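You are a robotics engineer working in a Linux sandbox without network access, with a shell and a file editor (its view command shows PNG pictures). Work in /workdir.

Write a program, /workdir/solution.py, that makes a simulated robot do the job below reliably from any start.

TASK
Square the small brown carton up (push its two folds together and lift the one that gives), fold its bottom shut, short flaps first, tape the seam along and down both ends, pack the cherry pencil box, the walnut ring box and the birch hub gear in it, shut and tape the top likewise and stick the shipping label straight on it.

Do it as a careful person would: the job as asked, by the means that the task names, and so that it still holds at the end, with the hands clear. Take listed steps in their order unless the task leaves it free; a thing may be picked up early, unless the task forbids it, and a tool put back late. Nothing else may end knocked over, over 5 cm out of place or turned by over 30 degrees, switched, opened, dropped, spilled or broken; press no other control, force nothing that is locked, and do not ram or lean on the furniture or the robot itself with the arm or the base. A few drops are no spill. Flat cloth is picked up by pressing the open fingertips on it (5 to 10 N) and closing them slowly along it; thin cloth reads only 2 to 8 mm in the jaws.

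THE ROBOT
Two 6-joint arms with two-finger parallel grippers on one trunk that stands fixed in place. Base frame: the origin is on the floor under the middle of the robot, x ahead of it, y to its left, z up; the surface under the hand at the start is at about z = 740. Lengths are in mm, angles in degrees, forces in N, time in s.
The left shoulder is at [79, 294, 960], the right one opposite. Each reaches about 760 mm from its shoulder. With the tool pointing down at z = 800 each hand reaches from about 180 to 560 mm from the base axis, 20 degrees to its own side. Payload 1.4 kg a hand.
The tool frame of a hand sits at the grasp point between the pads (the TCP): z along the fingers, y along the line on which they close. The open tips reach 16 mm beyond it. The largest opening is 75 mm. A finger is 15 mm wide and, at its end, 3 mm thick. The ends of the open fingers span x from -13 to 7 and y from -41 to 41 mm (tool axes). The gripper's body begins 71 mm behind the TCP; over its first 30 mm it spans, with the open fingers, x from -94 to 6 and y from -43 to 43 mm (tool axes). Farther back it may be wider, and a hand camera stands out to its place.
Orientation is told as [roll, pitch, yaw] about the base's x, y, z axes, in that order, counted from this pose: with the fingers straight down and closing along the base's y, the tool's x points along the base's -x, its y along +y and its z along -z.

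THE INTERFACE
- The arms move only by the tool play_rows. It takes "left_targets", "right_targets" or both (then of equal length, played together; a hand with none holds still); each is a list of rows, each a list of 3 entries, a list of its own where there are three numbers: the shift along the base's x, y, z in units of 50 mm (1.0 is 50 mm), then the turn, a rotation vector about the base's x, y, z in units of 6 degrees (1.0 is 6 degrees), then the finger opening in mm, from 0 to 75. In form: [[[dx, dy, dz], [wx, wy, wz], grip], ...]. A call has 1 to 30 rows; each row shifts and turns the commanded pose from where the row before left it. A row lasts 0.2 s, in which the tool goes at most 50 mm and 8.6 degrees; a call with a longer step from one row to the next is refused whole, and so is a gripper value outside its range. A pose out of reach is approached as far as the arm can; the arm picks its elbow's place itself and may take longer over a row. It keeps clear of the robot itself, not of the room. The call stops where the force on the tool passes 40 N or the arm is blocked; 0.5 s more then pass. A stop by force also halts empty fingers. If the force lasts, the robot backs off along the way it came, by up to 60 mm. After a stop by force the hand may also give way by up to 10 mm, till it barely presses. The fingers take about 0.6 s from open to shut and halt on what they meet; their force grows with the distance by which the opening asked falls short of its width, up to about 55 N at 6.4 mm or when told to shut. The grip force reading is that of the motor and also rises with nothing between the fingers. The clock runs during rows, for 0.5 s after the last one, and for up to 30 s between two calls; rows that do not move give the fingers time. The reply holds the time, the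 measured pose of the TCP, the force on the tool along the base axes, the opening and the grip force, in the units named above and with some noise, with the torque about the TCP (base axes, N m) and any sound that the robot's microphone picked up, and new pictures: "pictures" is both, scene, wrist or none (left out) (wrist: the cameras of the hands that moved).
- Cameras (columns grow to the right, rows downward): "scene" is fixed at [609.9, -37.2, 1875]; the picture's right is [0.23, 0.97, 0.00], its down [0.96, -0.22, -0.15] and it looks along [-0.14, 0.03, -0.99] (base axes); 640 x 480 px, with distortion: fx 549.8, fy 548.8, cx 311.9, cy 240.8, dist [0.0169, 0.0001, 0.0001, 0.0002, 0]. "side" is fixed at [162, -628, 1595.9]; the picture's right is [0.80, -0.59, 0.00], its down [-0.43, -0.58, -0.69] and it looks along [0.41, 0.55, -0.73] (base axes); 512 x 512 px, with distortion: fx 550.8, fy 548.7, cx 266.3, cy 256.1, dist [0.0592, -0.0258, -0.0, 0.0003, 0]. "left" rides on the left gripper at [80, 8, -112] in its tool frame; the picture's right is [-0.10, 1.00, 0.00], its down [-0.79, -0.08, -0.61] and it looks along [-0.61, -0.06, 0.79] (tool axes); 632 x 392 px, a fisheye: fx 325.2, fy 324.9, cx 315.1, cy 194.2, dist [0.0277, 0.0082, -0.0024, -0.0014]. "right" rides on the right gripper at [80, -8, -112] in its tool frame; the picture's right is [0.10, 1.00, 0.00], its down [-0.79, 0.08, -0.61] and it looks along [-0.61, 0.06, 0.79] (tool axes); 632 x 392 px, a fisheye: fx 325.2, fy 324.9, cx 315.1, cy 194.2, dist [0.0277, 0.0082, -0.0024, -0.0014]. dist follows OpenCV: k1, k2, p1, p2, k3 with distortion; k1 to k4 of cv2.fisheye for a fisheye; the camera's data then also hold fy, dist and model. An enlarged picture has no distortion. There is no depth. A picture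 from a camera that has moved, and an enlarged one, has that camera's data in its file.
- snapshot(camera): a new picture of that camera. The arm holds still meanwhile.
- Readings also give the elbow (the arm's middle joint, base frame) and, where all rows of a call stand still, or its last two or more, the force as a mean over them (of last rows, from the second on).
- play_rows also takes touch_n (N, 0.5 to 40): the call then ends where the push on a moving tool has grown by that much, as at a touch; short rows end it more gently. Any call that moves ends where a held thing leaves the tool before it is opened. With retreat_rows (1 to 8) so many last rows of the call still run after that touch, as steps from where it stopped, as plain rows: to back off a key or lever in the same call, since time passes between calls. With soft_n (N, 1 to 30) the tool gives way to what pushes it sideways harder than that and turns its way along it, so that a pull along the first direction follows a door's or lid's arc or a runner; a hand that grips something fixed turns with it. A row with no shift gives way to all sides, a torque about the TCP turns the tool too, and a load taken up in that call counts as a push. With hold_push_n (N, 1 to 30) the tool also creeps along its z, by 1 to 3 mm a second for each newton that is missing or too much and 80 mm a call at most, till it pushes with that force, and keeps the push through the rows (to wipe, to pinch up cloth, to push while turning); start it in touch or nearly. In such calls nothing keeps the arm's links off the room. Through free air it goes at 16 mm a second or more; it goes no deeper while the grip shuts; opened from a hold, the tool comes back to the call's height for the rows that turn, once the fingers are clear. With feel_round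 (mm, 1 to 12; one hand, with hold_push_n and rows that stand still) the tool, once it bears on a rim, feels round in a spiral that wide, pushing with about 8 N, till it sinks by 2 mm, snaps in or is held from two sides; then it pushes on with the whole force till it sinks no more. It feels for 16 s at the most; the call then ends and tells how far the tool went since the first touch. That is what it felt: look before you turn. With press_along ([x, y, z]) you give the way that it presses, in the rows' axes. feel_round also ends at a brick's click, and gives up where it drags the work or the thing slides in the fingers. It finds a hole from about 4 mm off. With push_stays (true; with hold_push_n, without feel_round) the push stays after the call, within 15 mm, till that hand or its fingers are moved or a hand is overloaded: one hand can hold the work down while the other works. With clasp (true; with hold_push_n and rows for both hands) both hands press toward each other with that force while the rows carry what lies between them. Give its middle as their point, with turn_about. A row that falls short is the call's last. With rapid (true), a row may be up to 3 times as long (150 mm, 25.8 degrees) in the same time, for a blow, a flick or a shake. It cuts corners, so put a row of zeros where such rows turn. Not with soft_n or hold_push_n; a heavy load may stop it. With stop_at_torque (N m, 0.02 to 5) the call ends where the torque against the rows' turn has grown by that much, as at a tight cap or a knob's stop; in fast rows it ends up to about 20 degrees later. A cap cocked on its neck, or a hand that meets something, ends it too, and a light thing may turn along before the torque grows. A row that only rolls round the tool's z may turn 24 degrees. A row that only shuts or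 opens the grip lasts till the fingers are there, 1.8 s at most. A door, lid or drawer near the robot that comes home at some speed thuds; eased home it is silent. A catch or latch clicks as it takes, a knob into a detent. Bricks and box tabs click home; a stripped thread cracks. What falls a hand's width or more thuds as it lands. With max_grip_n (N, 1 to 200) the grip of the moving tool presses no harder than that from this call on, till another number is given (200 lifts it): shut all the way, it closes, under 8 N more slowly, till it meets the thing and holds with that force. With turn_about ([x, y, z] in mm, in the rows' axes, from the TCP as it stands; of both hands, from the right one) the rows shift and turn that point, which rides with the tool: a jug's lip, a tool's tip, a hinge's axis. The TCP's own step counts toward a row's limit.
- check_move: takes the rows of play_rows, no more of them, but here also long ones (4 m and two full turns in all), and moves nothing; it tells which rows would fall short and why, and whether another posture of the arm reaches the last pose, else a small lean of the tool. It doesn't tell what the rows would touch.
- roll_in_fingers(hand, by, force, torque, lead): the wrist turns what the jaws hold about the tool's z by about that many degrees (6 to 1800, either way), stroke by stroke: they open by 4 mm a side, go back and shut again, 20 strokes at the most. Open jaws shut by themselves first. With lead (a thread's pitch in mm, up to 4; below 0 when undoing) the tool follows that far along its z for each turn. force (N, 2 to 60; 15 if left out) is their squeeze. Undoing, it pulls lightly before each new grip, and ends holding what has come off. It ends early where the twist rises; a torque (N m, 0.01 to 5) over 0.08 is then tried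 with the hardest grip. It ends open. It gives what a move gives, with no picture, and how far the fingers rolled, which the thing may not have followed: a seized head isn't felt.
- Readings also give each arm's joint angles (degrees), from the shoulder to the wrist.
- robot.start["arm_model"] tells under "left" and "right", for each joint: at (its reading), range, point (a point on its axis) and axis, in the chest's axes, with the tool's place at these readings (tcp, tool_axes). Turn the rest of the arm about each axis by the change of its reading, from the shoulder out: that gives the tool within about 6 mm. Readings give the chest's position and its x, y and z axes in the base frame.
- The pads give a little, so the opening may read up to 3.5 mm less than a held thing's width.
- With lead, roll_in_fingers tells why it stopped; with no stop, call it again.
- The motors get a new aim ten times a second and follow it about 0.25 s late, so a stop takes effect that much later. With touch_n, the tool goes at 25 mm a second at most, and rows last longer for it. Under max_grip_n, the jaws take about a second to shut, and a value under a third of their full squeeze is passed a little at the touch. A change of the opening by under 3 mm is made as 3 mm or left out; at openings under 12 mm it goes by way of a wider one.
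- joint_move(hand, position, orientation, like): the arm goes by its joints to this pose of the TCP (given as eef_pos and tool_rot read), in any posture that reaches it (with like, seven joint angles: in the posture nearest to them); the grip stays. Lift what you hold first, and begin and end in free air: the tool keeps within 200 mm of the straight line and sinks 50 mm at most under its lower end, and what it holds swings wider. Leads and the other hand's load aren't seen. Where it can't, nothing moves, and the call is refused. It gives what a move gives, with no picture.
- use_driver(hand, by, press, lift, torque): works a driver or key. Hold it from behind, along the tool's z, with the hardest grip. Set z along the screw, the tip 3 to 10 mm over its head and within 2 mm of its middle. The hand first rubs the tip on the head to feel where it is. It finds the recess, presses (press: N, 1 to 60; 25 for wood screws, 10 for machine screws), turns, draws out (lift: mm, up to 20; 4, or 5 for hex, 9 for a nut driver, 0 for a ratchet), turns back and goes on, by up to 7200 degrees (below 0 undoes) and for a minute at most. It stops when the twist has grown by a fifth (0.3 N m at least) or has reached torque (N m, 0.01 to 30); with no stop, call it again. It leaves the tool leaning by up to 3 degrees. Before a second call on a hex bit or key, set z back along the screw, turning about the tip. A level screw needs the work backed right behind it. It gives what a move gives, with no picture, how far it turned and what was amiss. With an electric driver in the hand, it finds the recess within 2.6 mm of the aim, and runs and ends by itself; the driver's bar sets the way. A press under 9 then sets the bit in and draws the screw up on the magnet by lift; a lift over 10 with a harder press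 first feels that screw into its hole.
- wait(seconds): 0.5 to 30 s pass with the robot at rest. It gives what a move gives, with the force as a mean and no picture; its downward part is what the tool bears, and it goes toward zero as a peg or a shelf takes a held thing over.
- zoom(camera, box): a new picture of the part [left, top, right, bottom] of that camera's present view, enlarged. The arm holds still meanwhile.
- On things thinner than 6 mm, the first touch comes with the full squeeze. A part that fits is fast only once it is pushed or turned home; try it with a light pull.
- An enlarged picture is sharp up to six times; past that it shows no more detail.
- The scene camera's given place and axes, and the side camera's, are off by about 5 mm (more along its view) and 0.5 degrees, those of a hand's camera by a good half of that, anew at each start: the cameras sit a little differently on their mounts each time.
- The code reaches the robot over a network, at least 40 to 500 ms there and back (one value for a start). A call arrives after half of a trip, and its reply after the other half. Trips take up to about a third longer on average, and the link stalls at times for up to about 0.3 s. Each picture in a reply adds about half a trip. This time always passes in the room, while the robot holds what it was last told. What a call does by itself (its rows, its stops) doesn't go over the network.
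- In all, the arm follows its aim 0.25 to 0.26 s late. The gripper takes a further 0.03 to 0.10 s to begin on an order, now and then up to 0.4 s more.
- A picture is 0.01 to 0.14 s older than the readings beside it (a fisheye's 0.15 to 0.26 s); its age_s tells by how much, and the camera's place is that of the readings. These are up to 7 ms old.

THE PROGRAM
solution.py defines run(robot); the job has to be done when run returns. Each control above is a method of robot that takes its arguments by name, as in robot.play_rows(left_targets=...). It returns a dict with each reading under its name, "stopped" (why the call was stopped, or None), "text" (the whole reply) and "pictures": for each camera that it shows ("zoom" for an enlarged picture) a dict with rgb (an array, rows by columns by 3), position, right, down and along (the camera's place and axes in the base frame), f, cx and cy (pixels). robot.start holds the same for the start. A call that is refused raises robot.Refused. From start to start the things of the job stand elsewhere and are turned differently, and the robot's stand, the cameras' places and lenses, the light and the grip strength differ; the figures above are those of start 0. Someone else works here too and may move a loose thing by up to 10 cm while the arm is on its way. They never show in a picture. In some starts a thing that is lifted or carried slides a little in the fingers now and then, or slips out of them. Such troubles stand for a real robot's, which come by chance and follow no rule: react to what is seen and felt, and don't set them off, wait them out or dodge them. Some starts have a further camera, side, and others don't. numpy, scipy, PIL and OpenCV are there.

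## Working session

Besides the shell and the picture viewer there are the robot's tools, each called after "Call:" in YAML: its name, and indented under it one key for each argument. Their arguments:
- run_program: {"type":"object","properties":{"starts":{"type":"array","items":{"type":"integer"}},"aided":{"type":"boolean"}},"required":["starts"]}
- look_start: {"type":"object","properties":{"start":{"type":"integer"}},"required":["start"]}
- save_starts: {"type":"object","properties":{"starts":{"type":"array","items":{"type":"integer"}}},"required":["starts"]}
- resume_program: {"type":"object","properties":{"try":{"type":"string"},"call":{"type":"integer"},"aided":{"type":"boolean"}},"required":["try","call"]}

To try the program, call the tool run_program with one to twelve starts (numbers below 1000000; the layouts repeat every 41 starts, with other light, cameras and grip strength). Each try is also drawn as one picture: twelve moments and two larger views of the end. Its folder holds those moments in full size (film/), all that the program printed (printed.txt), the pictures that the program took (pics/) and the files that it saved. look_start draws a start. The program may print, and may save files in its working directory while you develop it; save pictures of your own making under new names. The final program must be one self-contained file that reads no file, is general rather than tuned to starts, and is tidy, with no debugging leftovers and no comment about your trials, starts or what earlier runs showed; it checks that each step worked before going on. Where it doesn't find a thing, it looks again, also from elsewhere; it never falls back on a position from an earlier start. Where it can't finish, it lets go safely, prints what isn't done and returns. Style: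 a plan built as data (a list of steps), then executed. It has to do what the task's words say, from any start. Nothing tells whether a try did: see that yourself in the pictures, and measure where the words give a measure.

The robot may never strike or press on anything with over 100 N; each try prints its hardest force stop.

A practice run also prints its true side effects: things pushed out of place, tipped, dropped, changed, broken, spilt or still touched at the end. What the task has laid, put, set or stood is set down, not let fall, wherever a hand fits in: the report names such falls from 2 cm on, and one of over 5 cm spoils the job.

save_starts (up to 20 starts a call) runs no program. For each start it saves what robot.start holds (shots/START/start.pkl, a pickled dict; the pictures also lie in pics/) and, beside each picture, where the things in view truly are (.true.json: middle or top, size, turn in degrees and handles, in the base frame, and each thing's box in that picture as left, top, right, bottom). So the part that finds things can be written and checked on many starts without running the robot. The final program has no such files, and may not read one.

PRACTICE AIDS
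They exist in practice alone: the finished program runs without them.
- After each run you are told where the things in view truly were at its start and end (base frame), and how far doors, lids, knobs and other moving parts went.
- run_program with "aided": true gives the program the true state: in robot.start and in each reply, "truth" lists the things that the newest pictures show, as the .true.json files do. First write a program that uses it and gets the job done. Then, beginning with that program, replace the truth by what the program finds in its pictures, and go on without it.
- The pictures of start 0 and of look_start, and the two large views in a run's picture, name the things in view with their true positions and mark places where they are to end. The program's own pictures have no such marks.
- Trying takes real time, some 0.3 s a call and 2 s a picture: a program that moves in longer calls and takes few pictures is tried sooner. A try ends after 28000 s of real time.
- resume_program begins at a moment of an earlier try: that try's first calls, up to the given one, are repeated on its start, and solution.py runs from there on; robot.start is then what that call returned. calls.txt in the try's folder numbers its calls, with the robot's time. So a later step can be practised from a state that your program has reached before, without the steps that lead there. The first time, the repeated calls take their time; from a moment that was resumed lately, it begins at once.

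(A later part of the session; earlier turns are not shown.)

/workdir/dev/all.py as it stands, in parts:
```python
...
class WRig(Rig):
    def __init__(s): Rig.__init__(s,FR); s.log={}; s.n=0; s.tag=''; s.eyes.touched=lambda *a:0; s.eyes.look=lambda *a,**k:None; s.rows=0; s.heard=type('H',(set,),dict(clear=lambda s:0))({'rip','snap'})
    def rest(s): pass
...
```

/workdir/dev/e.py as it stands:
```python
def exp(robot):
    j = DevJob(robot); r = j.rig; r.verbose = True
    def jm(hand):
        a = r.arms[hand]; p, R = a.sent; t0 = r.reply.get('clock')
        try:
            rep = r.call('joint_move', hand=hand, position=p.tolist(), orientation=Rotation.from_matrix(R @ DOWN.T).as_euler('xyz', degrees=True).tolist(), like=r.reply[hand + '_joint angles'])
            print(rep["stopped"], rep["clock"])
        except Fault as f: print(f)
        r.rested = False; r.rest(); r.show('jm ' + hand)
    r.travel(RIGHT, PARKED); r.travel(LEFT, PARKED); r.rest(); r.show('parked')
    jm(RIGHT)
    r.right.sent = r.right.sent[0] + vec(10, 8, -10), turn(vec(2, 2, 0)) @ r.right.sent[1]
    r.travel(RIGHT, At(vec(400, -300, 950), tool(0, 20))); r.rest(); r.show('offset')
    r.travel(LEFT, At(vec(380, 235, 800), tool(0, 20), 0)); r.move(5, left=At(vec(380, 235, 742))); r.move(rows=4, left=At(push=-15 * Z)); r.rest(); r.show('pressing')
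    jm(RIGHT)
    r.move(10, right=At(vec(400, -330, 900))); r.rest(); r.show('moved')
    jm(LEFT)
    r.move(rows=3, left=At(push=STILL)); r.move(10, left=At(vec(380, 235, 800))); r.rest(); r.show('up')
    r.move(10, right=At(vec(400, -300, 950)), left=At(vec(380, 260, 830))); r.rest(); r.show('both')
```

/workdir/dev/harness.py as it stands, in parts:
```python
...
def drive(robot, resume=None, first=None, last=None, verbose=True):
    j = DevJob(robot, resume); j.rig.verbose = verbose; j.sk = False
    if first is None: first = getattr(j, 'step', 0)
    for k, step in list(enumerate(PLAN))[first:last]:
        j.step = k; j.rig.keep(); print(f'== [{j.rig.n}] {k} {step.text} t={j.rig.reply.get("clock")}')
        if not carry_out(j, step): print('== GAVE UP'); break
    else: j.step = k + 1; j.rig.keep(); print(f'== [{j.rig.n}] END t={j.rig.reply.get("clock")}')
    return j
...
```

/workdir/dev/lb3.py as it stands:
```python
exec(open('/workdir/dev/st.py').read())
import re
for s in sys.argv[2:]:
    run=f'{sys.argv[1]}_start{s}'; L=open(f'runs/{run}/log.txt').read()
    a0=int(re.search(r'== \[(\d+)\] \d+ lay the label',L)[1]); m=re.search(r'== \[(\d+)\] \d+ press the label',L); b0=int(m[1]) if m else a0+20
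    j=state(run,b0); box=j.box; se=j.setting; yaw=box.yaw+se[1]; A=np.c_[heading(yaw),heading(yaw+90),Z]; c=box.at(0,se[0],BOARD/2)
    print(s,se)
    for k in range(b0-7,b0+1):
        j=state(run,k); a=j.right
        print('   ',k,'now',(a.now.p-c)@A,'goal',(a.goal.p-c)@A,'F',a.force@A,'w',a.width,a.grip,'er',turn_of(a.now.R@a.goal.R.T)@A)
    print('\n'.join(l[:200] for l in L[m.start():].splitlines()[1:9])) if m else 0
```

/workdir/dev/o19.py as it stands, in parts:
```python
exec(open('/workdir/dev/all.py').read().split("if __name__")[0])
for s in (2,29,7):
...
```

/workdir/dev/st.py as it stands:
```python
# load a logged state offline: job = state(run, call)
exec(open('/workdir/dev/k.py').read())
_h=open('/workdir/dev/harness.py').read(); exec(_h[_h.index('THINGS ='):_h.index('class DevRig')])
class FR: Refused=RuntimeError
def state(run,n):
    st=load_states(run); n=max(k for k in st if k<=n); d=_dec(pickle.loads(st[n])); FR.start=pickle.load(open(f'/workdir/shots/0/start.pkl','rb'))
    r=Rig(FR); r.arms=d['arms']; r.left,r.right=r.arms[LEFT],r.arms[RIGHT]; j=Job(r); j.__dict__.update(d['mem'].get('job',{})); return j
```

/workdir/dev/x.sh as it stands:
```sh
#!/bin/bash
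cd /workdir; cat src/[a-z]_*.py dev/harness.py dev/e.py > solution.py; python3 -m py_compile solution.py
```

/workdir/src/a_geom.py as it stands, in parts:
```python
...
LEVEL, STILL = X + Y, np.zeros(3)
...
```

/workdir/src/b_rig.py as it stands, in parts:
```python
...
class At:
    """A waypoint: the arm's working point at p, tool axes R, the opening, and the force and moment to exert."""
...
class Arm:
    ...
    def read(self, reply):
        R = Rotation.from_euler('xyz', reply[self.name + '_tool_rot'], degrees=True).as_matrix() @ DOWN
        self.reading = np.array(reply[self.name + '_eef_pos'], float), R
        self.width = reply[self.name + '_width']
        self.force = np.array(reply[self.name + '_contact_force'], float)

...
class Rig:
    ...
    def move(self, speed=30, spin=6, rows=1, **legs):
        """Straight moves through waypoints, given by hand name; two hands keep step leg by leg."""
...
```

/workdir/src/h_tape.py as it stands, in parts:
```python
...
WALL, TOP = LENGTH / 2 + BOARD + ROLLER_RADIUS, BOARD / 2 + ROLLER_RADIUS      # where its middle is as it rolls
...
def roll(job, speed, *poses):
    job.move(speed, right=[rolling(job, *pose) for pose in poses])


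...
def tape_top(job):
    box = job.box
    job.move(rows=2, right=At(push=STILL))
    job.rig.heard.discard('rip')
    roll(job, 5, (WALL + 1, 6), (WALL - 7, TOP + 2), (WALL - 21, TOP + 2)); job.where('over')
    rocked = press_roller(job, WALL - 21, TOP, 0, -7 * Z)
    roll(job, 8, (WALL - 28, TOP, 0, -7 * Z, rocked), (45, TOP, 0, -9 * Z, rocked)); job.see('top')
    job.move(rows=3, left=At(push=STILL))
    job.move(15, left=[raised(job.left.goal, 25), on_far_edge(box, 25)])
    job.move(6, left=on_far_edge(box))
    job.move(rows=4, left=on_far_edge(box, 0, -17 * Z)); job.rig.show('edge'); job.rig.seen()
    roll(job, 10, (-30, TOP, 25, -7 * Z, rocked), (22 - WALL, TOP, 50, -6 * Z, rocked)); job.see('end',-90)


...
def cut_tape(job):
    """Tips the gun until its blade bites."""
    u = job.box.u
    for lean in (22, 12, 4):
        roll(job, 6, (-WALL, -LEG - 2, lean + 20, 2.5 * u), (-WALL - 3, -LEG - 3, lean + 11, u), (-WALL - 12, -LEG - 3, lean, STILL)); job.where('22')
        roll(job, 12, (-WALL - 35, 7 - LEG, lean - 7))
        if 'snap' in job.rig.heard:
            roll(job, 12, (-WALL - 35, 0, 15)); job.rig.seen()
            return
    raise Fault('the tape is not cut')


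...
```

```bash
cd /workdir; python3 - <<'E'
import re
p='src/h_tape.py'; s=open(p).read()
s=s.replace("""    job.move(rows=2, right=At(push=STILL))
    job.rig.heard.discard('rip')
    roll(job, 5, (WALL + 1, 6)""","""    job.move(rows=2, right=At(push=STILL))
    job.rig.heard.clear()
    roll(job, 5, (WALL + 1, 6)""")
s=s.replace("""    u = job.box.u
    for lean in (22, 12, 4):""","""    u = job.box.u
    job.rig.heard.clear()
    for lean in (22, 12, 4):""")
open(p,'w').write(s)
open('dev/e.py','w').write("def exp(robot):\n    drive(robot)\n")
p='dev/all.py'; s=open(p).read()
s=s.replace("""s.heard=type('H',(set,),dict(clear=lambda s:0))({'rip','snap'})""","""s.heard=type('H',(set,),dict(clear=lambda s:0,discard=lambda s,x:0,__contains__=lambda h,x: x=='rip' or s.tag=='cut_tape'))()""")
open(p,'w').write(s)
E
bash dev/x.sh; cat dev/core.py; cat src/g_flaps.py
```

```text
import glob as _g, pickle, sys
for _f in sorted(_g.glob('/workdir/src/[a-z]_*.py')): exec(compile(open(_f).read(),_f,'exec'))
np.set_printoptions(precision=1,suppress=True,linewidth=220)
def draw(view,blocks,others=(),scale=1,col=(0,255,0),im=None):
    if im is None: im=cv2.resize(view.rgb[:,:,::-1].astype(np.uint8),None,fx=scale,fy=scale,interpolation=cv2.INTER_CUBIC)
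    for p in outline(view,blocks)[2]: cv2.circle(im,tuple(int(round(((v+.5)*scale-.5)*8)) for v in p),8,col,-1,cv2.LINE_AA,3)
    return im
def montage(ims,cols,fn='/workdir/dev/t.png'):
    h=max(i.shape[0] for i in ims); w=max(i.shape[1] for i in ims); M=np.zeros((h*((len(ims)+cols-1)//cols),w*cols,3),np.uint8)
    for k,i in enumerate(ims): M[k//cols*h:k//cols*h+i.shape[0],k%cols*w:k%cols*w+i.shape[1]]=i
    cv2.imwrite(fn,M)

# ----------------------------------------------------------------------------- the flaps

def pinching_short_flap(box, flap, angle=0, force=0):
    """The right hand's hold on either short flap."""
    hinge, crease, inward = box.crease(flap)
    along = cos(angle) * Z + sin(angle) * inward
    lean = np.interp(box.yaw, (-100, WORK_YAW), (35, 26 - 2.5 * SIDE[flap])) + 6 * (box.stance == UPRIGHT)
    return At(hinge + 6 * crease + 48 * along, aim(tan(lean) * crease - along, -crease), None,
              -force * Z, force / 4 * (0.28 - 0.19 * sin(angle)) * np.cross(Z, inward))


def pinch(job, hand, pose, opening=50, **spread):
    """Takes a flap between the fingers; pose gives the grasp for the carton as it is found."""
    job.approach(lambda box: {hand: backed(pose(box), 65, opening)}, **spread)
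    job.move(15, **{hand: backed(pose(job.box), 50)})
    job.rig.settle(hand, within=5)
    job.move(15, **{hand: pose(job.box)})
    job.move(rows=4, **{hand: At(grip=0)})
    job.rig.show('pinch', [hand])
    if job.arms[hand].width < 1.2:
        job.move(20, **{hand: [At(grip=30), backed(pose(job.box), 65)]})
        raise Fault('the fingers missed the flap')


def let_go(job, hand, back=85, grip=30):
    job.move(rows=3, **{hand: At(grip=grip, push=STILL)})
    job.move(20, **{hand: backed(job.arms[hand].goal, back)})


def take_short_flap(job, flap, place):
    """Pinches a short flap and carries the carton by it to this place."""
    job.park(LEFT)
    pinch(job, RIGHT, lambda box: pinching_short_flap(box, flap, box[flap]), shear=3, right=5)
    start, job.box = job.box, job.box.but(**dict(zip(NUMBERS, place)))
    lift = (start.stance == ON_FLAPS) * 6
    job.move(10, 3, right=[raised(pinching_short_flap(box, flap, -lift), 2 * lift + 1) for box in (start, job.box)])
    job.rig.seen()
    job.move(6, 3, right=pinching_short_flap(job.box, flap))


def off_its_spot(job):
    return (np.abs(job.box.numbers[:3] - (*job.spot, WORK_YAW - 2)) > (20, 22, 7)).any()


def shift_box(job, place):
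    take_short_flap(job, RIGHT, place)
    let_go(job, RIGHT)
    job.find_box(RIGHT, free=[RIGHT], shear=3, right=5)


def bring_to_shutting(job):
    if job.box[RIGHT] < 35 and off_its_spot(job):
        shift_box(job, (*job.spot, WORK_YAW))


def crease_short_flap(job, flap):
    """Breaks a short flap's stiff crease by bending it in the fingers."""
    take_short_flap(job, flap, (*job.spot, WORK_YAW))
    job.move(8, 4, right=[pinching_short_flap(job.box, flap, a, force) for a, force in ((8, 2), (20, 4), (36, 4), (51, 4))])
    job.rig.seen()
    job.move(8, 6, right=[pinching_short_flap(job.box, flap, a, force) for a, force in ((40, 2.5), (28, 1), (22, 0))])
    let_go(job, RIGHT)
    job.box = job.box.but(**{flap: 24})


def on_flap(box, flap, angle, radius, R, force=0, along=0):
    """The shut fingertips on the outside of a flap that is folded by this angle."""
    hinge, crease, inward = box.crease(flap)
    way, outside = sin(angle) * inward + cos(angle) * Z, sin(angle) * Z - cos(angle) * inward
    thick = BOARD / 2 + np.abs(outside @ R) @ vec(7.5, 3, 0)
    return At(hinge + along * crease + radius * way + thick * outside, R, 0, -force * outside)


def on_short_flap(box, hand, angle, force=0, radius=None):
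    inward = box.crease(hand)[2]
    if hand == LEFT:
        lean, tilt = np.interp(angle, (0, 60, 90, 120, 150), (25, 35, 35, 28, 15)), np.interp(angle, (0, 45, 120), (20, 12, 4))
        along, camera = 0, -inward
    else:
        lean, tilt = np.interp(angle, (0, 60, 90), (12, 20, 28)), np.interp(angle, (0, 45, 90), (35, 28, 27))
        along, camera = np.interp(angle, (45, 90), (0, 10)), -inward - tan(np.interp(angle, (0, 90), (38, 60))) * box.w
    return on_flap(box, hand, angle, radius or np.interp(angle, (30, 90), (68, 59 + 3 * SIDE[hand])),
                   aim(tan(lean) * inward + tan(tilt) * box.w - Z, camera), force, along)


def fold_short_flaps(job):
    """Pushes both short flaps in; the left is bent so far that it stays, the right hand keeps the right one down."""
    def pushing(angle, force=0, radius=None):
        return {hand: on_short_flap(job.box, hand, min(angle, end), force, radius)
                for hand, end in ((LEFT, 180), (RIGHT, 92))}

    if job.box[FAR] > 18:
        return
    start = min(job.box[LEFT], job.box[RIGHT])
    job.approach(lambda box: dict(reversed(pushing(start - 25, 0, 125).items())), shear=3, left=5, right=5)
    job.move(15, **together(pushing(start - 28, 0, 72), pushing(start - 12)))
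    job.move(8, **together(*(pushing(a, np.interp(a - start, (0, 25), (0.5, 4.2))) for a in np.linspace(start, 92, 6))))
    job.rig.show('92'); job.rig.seen()
    job.move(8, **together(*(pushing(a, 4) for a in (110, 130, 156))))
    job.rig.show('156'); job.rig.seen()
    job.move(10, **together(pushing(130, 3), pushing(110, 2.5), pushing(92, 2.5)))
    job.move(15, left=[on_short_flap(job.box, LEFT, 60), on_short_flap(job.box, LEFT, 25, 0, 130)])
    job.box = job.box.but(left=88, right=90)


def pinching_far_flap(box, angle=0, effort=0):
    """The left hand on the far flap's end, so flat that the near flap's corner passes the gripper."""
    along, lean = cos(angle) * Z - sin(angle) * box.w, 67 if box.stance == UPRIGHT else 70
    return At(box.crease(FAR)[0] - 91 * box.u + 48 * along, aim(tan(lean) * box.u - along, -along), None,
              -3.5 * effort * Z, effort * (0.37 - 0.16 * sin(angle)) * box.u)


def on_near_flap(box, angle, force=0, radius=None):
    R = aim(tan(np.interp(angle, (0, 90), (33, 40))) * box.w - tan(np.interp(angle, (0, 90), (18, 28))) * box.u - Z, -box.w)
    return on_flap(box, NEAR, angle, radius or np.interp(angle, (0, 30, 90), (61, 56, 57)), R, force, np.interp(angle, (40, 90), (0, 15)))


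def on_far_flap(box, angle, force=0, radius=None, grip=26):
    """The left hand's farther finger on the far flap; at the end the nearer one is on the near flap."""
    at = on_flap(box, FAR, angle, radius or np.interp(angle, (40, 90), (66, 62)), aim(tan(38) * box.u - Z, -box.u), force, -30)
    return At(at.p - (grip / 2 + np.interp(angle, (60, 90), (3, 1.5))) * box.w, at.R, grip, at.push)


def against_each_other(box, angle, force):
    """The right hand pushes the near flap and the left, which holds the far one, pushes back."""
    at, hold = on_near_flap(box, angle, force), pinching_far_flap(box, np.interp(angle, (35, 62), (63, 44)), 1)
    return {RIGHT: at, LEFT: At(hold.p, hold.R, None, hold.push[:3] - at.push[:3] * LEVEL,
                                hold.push[3:] - np.cross(at.p - hold.p, at.push[:3]) * Z / 1000)}


def trap_short_flaps(job):
    """The left hand bends the far flap over the short ones, which frees the right hand."""
    pinch(job, LEFT, lambda box: pinching_far_flap(box, box[FAR]), 50 if job.box[FAR] < 18 else 34, shear=3, far=4)
    box = job.box
    if box[FAR] < 18:
        job.move(8, 4, left=[pinching_far_flap(box, a, m) for a, m in ((10, 0.4), (20, 0.7), (32, 0.9), (44, 1))])
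        job.move(10, right=raised(job.right.goal, 12))
        job.move(right=on_flap(box, RIGHT, 15, 110, on_short_flap(box, RIGHT, 15).R, along=-20))
    job.move(8, 4, left=pinching_far_flap(box, 63, 1))
    job.rig.show('far'); job.rig.seen()
    job.box = box.but(far=62, right=88)
    if off_its_spot(job):
        job.box = job.box.but(x=job.spot[0], y=job.spot[1], yaw=WORK_YAW - 2)
        job.move(8, 3, left=pinching_far_flap(job.box, 63, 0.7))
        job.move(rows=2, left=pinching_far_flap(job.box, 63, 1))


def fold_near_flap(job):
    """Pushes ever harder until both the picture and the fingertips tell that the crease has given, then on until shut."""
    start = max(job.box[NEAR], 0)
    job.go(right=on_near_flap(job.box, start - 20, 0, 125))
    box = job.find_box(RIGHT, x=6, y=6, yaw=3, shear=3, near=4, far=6)
    job.move(15, right=on_near_flap(box, start - 14, 0, 66))
    job.move(8, rows=2, **against_each_other(box, start, 1))
    for force in (8.5, 10, 11.5, 2, 10, 12, 14):
        job.move(4, rows=4, **against_each_other(box, start + min(2 * force, 18), force))
        job.rig.show(f'push {force} skew 0')
        seen = job.find_box(RIGHT, states=[{NEAR: start + a} for a in (0, 15, 30, 45)], x=6, y=6, yaw=3, shear=3, near=7, far=4)
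        tip = job.right.now.p - seen.crease(NEAR)[0]
        felt = atan2(tip @ seen.w + 5, tip[2])
        if min(seen[NEAR], felt) > 20:
            break
        if felt > seen[NEAR] + 30:
            raise Fault('the fingers have slid off the near flap')
    else:
        raise Fault('the near flap does not give')
    for angles in np.array_split(np.linspace(min(seen[NEAR], felt) + 5, 93, 7), 2):
        job.move(8, **together(*(against_each_other(box, a, 7) for a in angles)))
        job.rig.show(f'near {angles[-1]}'); job.rig.seen()
        if norm(job.right.now.p - job.right.goal.p) > 25:
            raise Fault('the near flap is stuck')


def hold_long_flaps(job):
    """The left hand leaves the far flap, pushes it shut from outside and ends with a finger on either long flap."""
    job.move(rows=3, right=At(on_near_flap(job.box, 90).p, push=-15 * Z), left=At(push=job.left.push * 0.7))
    job.move(8, left=pinching_far_flap(job.box, 30, 0.15))
    let_go(job, LEFT, 70)
    job.box = job.box.but(near=90, right=90, left=90, far=30)
    job.go(left=on_far_flap(job.box, 0, 0, 135))
    box = job.find_box(LEFT, states=({}, {NEAR: 15}), shear=2, far=10, near=4)
    if box[NEAR] < 70:
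        raise Fault('the near flap is not shut')
    job.move(rows=3, right=At(on_near_flap(box, 90).p, push=-15 * Z))
    job.move(15, left=[on_far_flap(box, box[FAR] - 22, 0, 100), on_far_flap(box, box[FAR] - 16)])
    for angles in np.split(np.linspace(box[FAR], 88, 6), 2):
        job.move(8, left=[on_far_flap(box, a, np.interp(a - box[FAR], (0, 20), (1, 6))) for a in angles])
        job.rig.show(f'far {angles[-1]}'); job.rig.seen()
    job.move(rows=5, left=on_far_flap(box, 90, 19), right=At(push=-4 * Z))
    job.move(15, right=backed(job.right.goal, 60))
    job.box = box.but(far=90)
    box = job.find_box(RIGHT, states=({}, {NEAR: 45}, {FAR: 45}), shear=2, far=3, near=3)
    job.rig.show('held')
    if min(box[NEAR], box[FAR]) < 75:
        raise Fault('the left hand does not hold both long flaps')


def press_long_flaps(job):
    """The left hand takes the same hold on flaps that are shut already."""
    box = job.approach(lambda box: {LEFT: raised(on_far_flap(box, 90), 60)}, shear=2)
    job.move(10, left=on_far_flap(box, 90))
    job.move(rows=5, left=on_far_flap(box, 90, 19))


FOLDING = bring_to_shutting, fold_short_flaps, trap_short_flaps, fold_near_flap, hold_long_flaps
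```

```bash
cd /workdir; python3 dev/lb3.py 097 44 51 55 61 69 77 72 2>&1 | cut -c1-210
```

```text
44 (-35, 0, 30, 10, -1)
    794 now [-16.2  -2.7  80.6] goal [-16.1   0.   83.2] F [ 0.3 -4.9 -0.7] w 0.3 0 er [-0.1 -0.1 -0.2]
    795 now [-16.3   0.3  83.1] goal [-16.1   0.   83.2] F [ 0.7 -5.2 -0.3] w 0.3 0 er [ 0.4  0.1 -0.2]
    796 now [-16.3   0.2  83.1] goal [-16.1   0.   83.2] F [ 1.5 -5.   0.8] w 0.3 0 er [ 0.4  0.2 -0.2]
    797 now [-38.8   0.2  13.6] goal [-42.6   0.    8.5] F [ 0.3 -0.1  3.1] w 0.3 0 er [ 0.3 -0.9 -0.3]
    798 now [-40.1  -0.7  10.7] goal [-42.6   0.   11.5] F [ 1.2 -0.8 -1.5] w 10.4 10 er [-0.  -0.2 -0.3]
    799 now [-73.9   2.   11.2] goal [-75.   -0.   12.5] F [ 3.4 -4.4  1.2] w 10.4 10 er [ 0.5  0.3 -0.2]
    800 now [-89.6   1.1  68.4] goal [-90.  -0.  70.] F [-0.2  0.1 -3.3] w 10.4 10 er [ 0.6  0.2 -0.4]
    801 now [ 111.8 -264.7  218.5] goal [ 113.9 -261.7  217.6] F [-1.1  0.8 -3.1] w 10.4 10 er [ 0.1  0.  -0.6]
[807] dab t=1448.7
    r p=[370.6 -61.2 851.1] e=[-4 -2.8 5.4] er=[-0.3 0.1 -0.1] F=[-2.5 -1.7 13.8] w=14.2 q=[ 36  21 110  24  84 -12]
    C [477.0, 10.0, 792.0] yaw -40.0 tilt 90 bbf=90 fbf=90 lbf=90 rbf=90 btf=90 ftf=90 ltf=91 rtf=90 bw=92 lw=88
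[812] dab t=1455.4
    r p=[400.6 -86.1 850.8] e=[-2.9 -3 5.1] er=[-0.3 0 -0.1] F=[-0.8 -0.7 12.9] w=14.2 q=[ 30  23 107  26  82 -18]
    C [477.0, 10.0, 792.0] yaw -40.0 tilt 90 bbf=90 lbf=90 rbf=90 btf=90 ftf=90 ltf=91 rtf=90 bw=92 lw=88 rw=88
[817] dab t=1462.2
    r p=[428.8 -110.2 850.2] e=[-3.7 -2.4 4.5] er=[-0.4 0.4 -0.3] F=[-0.5 1 16] w=14.2 q=[ 25  26 102  28  80 -22]
51 (-35, 0, 30, 10, -1)
    782 now [-15.7  -1.7  80.6] goal [-16.1  -0.   83.2] F [-2.6  2.9 -0.5] w 0.0 0 er [-0.  -0.1 -0.4]
    783 now [-16.   -0.5  80.9] goal [-16.1  -0.   83.2] F [-0.4 -0.  -2. ] w 0.0 0 er [ 0.  -0.  -0.2]
    784 now [-15.8  -0.4  81.3] goal [-16.1  -0.   83.2] F [-1.6  2.3 -2. ] w 0.0 0 er [-0.2 -0.2 -0.1]
    785 now [-39.7  -0.3  13.2] goal [-42.6   0.    8.5] F [-0.7 -0.4  3.1] w 0.0 0 er [ 0.1 -0.4 -0.1]
    786 now [-40.3  -0.5  10.5] goal [-42.6  -0.   11.5] F [ 2.9 -1.8 -2.1] w 9.9 10 er [ 0.  -0.1 -0.2]
    787 now [-72.1   0.3   9.7] goal [-75.   -0.   12.5] F [ 4.3 -4.2  0.7] w 9.9 10 er [ 0.5  0.3 -0.2]
    788 now [-88.4   1.   64.9] goal [-90.   0.  70.] F [ 0.8  0.3 -2.7] w 9.9 10 er [ 0.5  0.5 -0.2]
    789 now [ 115.9 -238.4  209.7] goal [ 119.1 -234.9  211.5] F [1.2 2.1 2.5] w 9.9 10 er [-1.1  1.1 -0.4]
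[795] dab t=1332.1
    r p=[338.6 -36.9 847.6] e=[-0.7 -0.7 1.9] er=[-0.3 0.1 0] F=[-1.3 -1.9 11.7] w=13.8 q=[ 45  15 117  23  93   6]
    C [452.0, 8.0, 792.0] yaw -51.0 tilt 90 bbf=90 fbf=90 lbf=90 btf=90 ftf=90 ltf=90 rtf=90 bw=88 lw=92 rw=92
[800] dab t=1338.0
    r p=[360.9 -65.2 847.1] e=[-1.6 1.1 1.4] er=[-0.1 0.3 0.1] F=[-0.1 1.1 10.5] w=14.1 q=[ 38  14 118  23  90   1]
    C [452.0, 8.0, 792.0] yaw -51.0 tilt 90 bbf=90 fbf=90 lbf=90 btf=90 ftf=90 ltf=90 rtf=90 bw=88 lw=92 rw=92
[805] dab t=1344.1
    r p=[383.4 -96.7 846.3] e=[-2.2 -0.2 0.6] er=[-0.3 0.6 0.2] F=[-1.3 0.1 10.6] w=14.1 q=[ 32  15 117  23  88  -5]
55 (-35, 0, 23, 10, -1)
    715 now [-24.2  -2.3 147.5] goal [-25.    0.6 150.5] F [ 1.4 -5.2 -1.3] w 0.3 0 er [-0.7 -0.2 -0.1]
    716 now [-23.9  -0.9  72.6] goal [-23.9  -0.   73.8] F [-0.6  0.8  2.3] w 0.3 0 er [-0.4 -0.1  0.2]
    717 now [-24.   -0.4  72.2] goal [-23.9  -0.   73.8] F [-0.4 -0.   1.9] w 0.3 0 er [-0.2 -0.1  0.2]
    718 now [-39.9  -3.    7.1] goal [-42.8  -0.    5.8] F [ 1.  -1.5  2.9] w 0.3 0 er [-0.1 -0.3 -0.3]
    719 now [-40.3  -2.4   8.2] goal [-42.8  -0.    8.8] F [ 2.4 -2.  -1.1] w 10.3 10 er [-0.3 -0.1 -0.3]
    720 now [-72.6  -2.4   7.7] goal [-75.    0.    9.8] F [ 4.7 -4.2  1.7] w 10.3 10 er [-0.5  0.   0.1]
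    721 now [-88.8  -1.7  64.2] goal [-90.  -0.  70.] F [ 0.5  0.5 -2. ] w 10.3 10 er [-0.3  0.1  0.1]
    722 now [ 113.5 -259.7  215.6] goal [ 111.7 -256.3  216.7] F [0.9 2.4 2.9] w 10.3 10 er [-0.8 -0.5 -0.3]
[728] dab t=1137.3
    r p=[380.8 -54.3 851.1] e=[-0.8 -1.2 5.4] er=[0.1 0.1 -0] F=[-0.1 -0.9 15.2] w=14.3 q=[ 37  20 111  24  85 -11]
    C [483.0, 12.0, 792.0] yaw -41.0 tilt 90 bbf=90 fbf=90 lbf=90 rbf=90 btf=90 ftf=90 ltf=90 rtf=90 bw=91 lw=89
[733] dab t=1142.9
    r p=[409.3 -77.8 851] e=[-1 0.2 5.3] er=[0.1 0.2 0.1] F=[0.5 0.8 16] w=14.3 q=[ 31  22 108  26  82 -17]
    C [483.0, 12.0, 792.0] yaw -41.0 tilt 90 bbf=90 fbf=90 rbf=90 btf=90 ftf=90 ltf=90 rtf=90 bw=91 lw=89 rw=89
[738] dab t=1148.4
    r p=[437 -104.4 850.5] e=[-2.1 -1.6 4.8] er=[-0.1 0.2 0.2] F=[-1.4 -2 14] w=14.3 q=[ 26  25 104  28  80 -22]
61 (35, 180, 30, -40, 1)
    699 now [-16.4  -0.5  79.7] goal [-16.1   0.   83.2] F [2.  0.8 0.8] w 0.2 0 er [0.2 0.1 0. ]
    700 now [-16.8  -0.5  81.8] goal [-16.1   0.   83.2] F [-3.3 -3.7  0.4] w 0.2 0 er [ 0.1  0.1 -0. ]
    701 now [-16.9  -0.5  81.9] goal [-16.1   0.   83.2] F [-3.3 -4.2 -1. ] w 0.2 0 er [ 0.1  0.1 -0. ]
    702 now [-42.4  -4.7  12.4] goal [-42.6   0.    8.5] F [2.2 1.6 0.9] w 0.2 0 er [-0.8  0.1  0.1]
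    703 now [-42.2  -2.5  12.3] goal [-42.6   0.   11.5] F [-0.4 -1.7 -1.2] w 10.3 10 er [-0.3  0.4  0.2]
    704 now [-72.4  -2.    9.5] goal [-75.    0.   12.5] F [6.9 4.2 1.4] w 10.3 10 er [ 0.  -0.4  0.3]
    705 now [-89.7  -3.1  64.7] goal [-90.   0.  70.] F [ 7.6  5.2 -0.6] w 10.3 10 er [-0.3  0.1 -0.1]
    706 now [-127.2  313.4  210.2] goal [-128.7  319.3  211. ] F [-1.  -1.7  2.4] w 10.3 10 er [ 0.1 -0.3  1.1]
Could not press the label down: the label is not to be seen.
[729] fit True [490.5 -92.3 -63.7 90.9 89.7 89.4 89.9 88.2] d=[56.8 -40.2 -22.5 -0.1] cnt=[[210, 150], [85, 53], [145, 103]] |s|=1.1 err [-4.4 -0.5 1.5] 0.3
    C [563.0, -57.0, 792.0] yaw -64.0 tilt 90 bbf=90 rbf=90 btf=90 ftf=90 ltf=92 rtf=90 bw=91 rw=89
[743] dab t=1378.3
    r p=[506.3 -37.5 849.3] e=[0.8 -0.2 3.6] er=[0.1 -0.1 0] F=[0.3 0.3 13] w=14.3 q=[32 42 75 38 92  5]
    C [563.0, -57.0, 792.0] yaw -64.0 tilt 90 bbf=90 fbf=90 lbf=90 rbf=90 btf=90 ftf=90 ltf=92 rtf=90 bw=91 lw=89
[748] dab t=1385.3
    r p=[525.2 -69 850.2] e=[2.6 2.2 4.5] er=[0.2 -0.3 0.1] F=[2.9 1.7 12.6] w=14.3 q=[27 42 76 37 90  0]
69 (-35, 180, 37, -40, 1)
    751 now [ -7.8  -0.4 149.7] goal [ -7.6  -0.2 150.5] F [ 4.   3.4 -1.1] w 0.3 0 er [-0.2  0.3 -0.1]
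    752 now [-6.   0.9 90.5] goal [-7.3 -0.  91.6] F [-1.   0.4  1.6] w 0.3 0 er [ 0.2 -0.3 -0.1]
    753 now [-6.6  0.  90.2] goal [-7.3 -0.  91.6] F [-0.8 -0.5  1.7] w 0.3 0 er [-0.1 -0.1 -0.1]
    754 now [-40.8  -0.1  13.4] goal [-42.4  -0.   11. ] F [1.4 1.3 2.9] w 0.3 0 er [-0.5 -0.4 -0.1]
    755 now [-42.6   0.6  12.3] goal [-42.4   0.   14. ] F [ 3.6  1.5 -0.4] w 10.1 10 er [ 0.1  0.  -0. ]
    756 now [-73.9  -0.6  12.8] goal [-75.   0.  15.] F [ 5.9  2.  -0.2] w 10.1 10 er [-0.1  0.4  0.2]
    757 now [-88.5   1.5  60.6] goal [-90.   0.  70.] F [ 5.   2.4 -1.4] w 10.1 10 er [ 0.3 -0.5 -0. ]
    758 now [-106.8  258.2  215. ] goal [-110.5  258.9  215.3] F [-0.3 -1.4  2.9] w 10.1 10 er [-0.3 -0.4  0.9]
[764] dab t=1205.0
    r p=[421 -125.3 849.1] e=[-1 -1.1 3.4] er=[-0.2 0.1 0] F=[0.5 0.5 15.9] w=14.3 q=[ 21  25 103  36  71 -49]
    C [496.0, -26.0, 792.0] yaw -17.0 tilt 90 bbf=90 fbf=90 lbf=90 rbf=90 btf=90 ftf=90 ltf=90 rtf=90 bw=92 lw=88 rw=88
[769] dab t=1210.5
    r p=[458.4 -135.3 848.8] e=[0.1 -0 3.1] er=[-0.1 0.1 0.1] F=[0.2 -0.8 12.1] w=14.3 q=[ 18  32  93  41  70 -52]
    C [496.0, -26.0, 792.0] yaw -17.0 tilt 90 bbf=90 fbf=90 lbf=90 rbf=90 btf=90 ftf=90 ltf=90 rtf=90 bw=92 lw=88 rw=88
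[774] dab t=1216.0
    r p=[492.6 -146.7 848.2] e=[-2 -0.2 2.5] er=[-0 0.5 0.1] F=[-0.5 0.3 13.2] w=14.3 q=[ 15  39  81  46  69 -55]
77 (35, 180, 30, -40, 1)
    785 now [-15.9  -1.4 148.9] goal [-15.   -0.4 150.4] F [ 4.4  3.7 -1.5] w 0.3 0 er [-0.2  0.4 -0.2]
    786 now [-14.4   0.4  82.1] goal [-16.1  -0.   83.2] F [-1.9 -0.4  0.9] w 0.3 0 er [ 0.2 -0.  -0.1]
    787 now [-15.8  -0.8  81.9] goal [-16.1  -0.   83.2] F [-0.8  0.2  2.3] w 0.3 0 er [-0.4  0.4 -0.1]
    788 now [-38.4  -3.6   9.7] goal [-42.6   0.    8.5] F [3.1 2.4 2.5] w 0.3 0 er [-0.2 -0.2  0.2]
    789 now [-37.8  -3.1  12.5] goal [-42.6   0.   11.5] F [ 2.1  0.2 -1.6] w 10.1 10 er [-0.7 -0.3  0.6]
    790 now [-69.1  -2.7  12.1] goal [-75.    0.   12.5] F [ 6.   3.1 -0.3] w 10.1 10 er [-0.  -0.   0.5]
    791 now [-88.   -3.2  69.5] goal [-90.  -0.  70.] F [ 1.7 -0.6 -0.2] w 10.1 10 er [-0.6  0.5  0.1]
    792 now [-131.5  283.8  213.6] goal [-138.   289.6  211.9] F [-0.6 -2.2  2.5] w 10.1 10 er [-0.6 -0.4  1.4]
[806] dab t=1326.7
    r p=[482.5 -53.7 846.1] e=[-1 1.6 0.4] er=[0.1 0.1 0.2] F=[0.7 0 10] w=14.3 q=[30 35 88 33 89 -1]
    C [543.0, -69.0, 792.0] yaw -58.0 tilt 90 bbf=90 fbf=90 lbf=90 rbf=90 btf=90 ftf=90 ltf=90 rtf=90 bw=92 lw=88
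[811] dab t=1332.5
    r p=[502.3 -84 846.1] e=[-1.3 3.5 0.4] er=[-0.2 -0.1 0.3] F=[0 1.1 9.4] w=14.3 q=[26 35 87 33 87 -6]
    C [543.0, -69.0, 792.0] yaw -58.0 tilt 90 bbf=90 fbf=90 lbf=90 btf=90 ftf=90 ltf=90 rtf=90 bw=92 lw=88 rw=88
[816] dab t=1338.3
    r p=[522.8 -116.5 845.7] e=[-0.9 3.3 0] er=[-0.2 -0 0.2] F=[0.8 -0.2 8.9] w=14.3 q=[ 21  37  84  34  85 -10]
72 (35, 180, 30, -40, 1)
    772 now [-12.    7.3  82.2] goal [-16.1  -0.   83.2] F [-4.9 -4.  -0.5] w 0.3 0 er [ 2.3 -1.5  0.1]
    773 now [-12.    7.9  82.2] goal [-16.1  -0.   83.2] F [-5.2 -4.8 -0.3] w 0.3 0 er [ 2.3 -1.5  0. ]
    774 now [-10.9   7.1  81.7] goal [-16.1  -0.   83.2] F [ 2.1  2.6 -0.3] w 0.3 0 er [ 2.1 -1.5  0.3]
    775 now [-36.6   7.6  12.9] goal [-42.6   0.    8.5] F [6.  5.9 2.3] w 0.3 0 er [ 1.7 -2.3  0.5]
    776 now [-36.    5.8  11.9] goal [-42.6   0.   11.5] F [-0.9 -0.6 -0.3] w 10.2 10 er [ 2.6 -2.2  0.1]
    777 now [-69.1   3.7  10.9] goal [-75.   -0.   12.5] F [7.4 3.9 1. ] w 10.2 10 er [ 2.2 -1.3  0.2]
    778 now [-88.6  -0.   64.7] goal [-90.   0.  70.] F [ 7.2  3.3 -0.4] w 10.4 10 er [ 1.6 -0.6  0.3]
    779 now [-120.1  334.7  210.5] goal [-125.4  327.6  212.5] F [-1.  -0.4  2.4] w 10.4 10 er [ 1.4 -2.2  0.2]
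Could not press the label down: the label is not to be seen.
[802] fit True [498.2 -92.4 -57.1 91.3 86.1 88.2 82 86.5] d=[65.8 -47.6 -16 0.4] cnt=[[187, 172], [75, 54], [142, 131]] |s|=1.3 err [-6.5 0.5 1.5] -0.1
    C [568.0, -50.0, 792.0] yaw -57.0 tilt 90 bbf=90 rbf=90 btf=90 ftf=90 ltf=90 rtf=90 bw=91 rw=89
Could not press the label down: the label is not to be seen.
[825] fit True [498.2 -92.6 -57 91 85.4 88.3 82.4 89.4] d=[0 -0.2 0 -0.3] cnt=[[196, 177], [106, 95], [164, 154]] |s|=1.5 err [-6.3 0.1 1.5] -0.0
    C [568.0, -50.0, 792.0] yaw -57.0 tilt 90 bbf=90 rbf=90 btf=90 ftf=90 ltf=90 rtf=90 bw=91 rw=89
Could not press the label down: the label is not to be seen.
== GAVE UP
```

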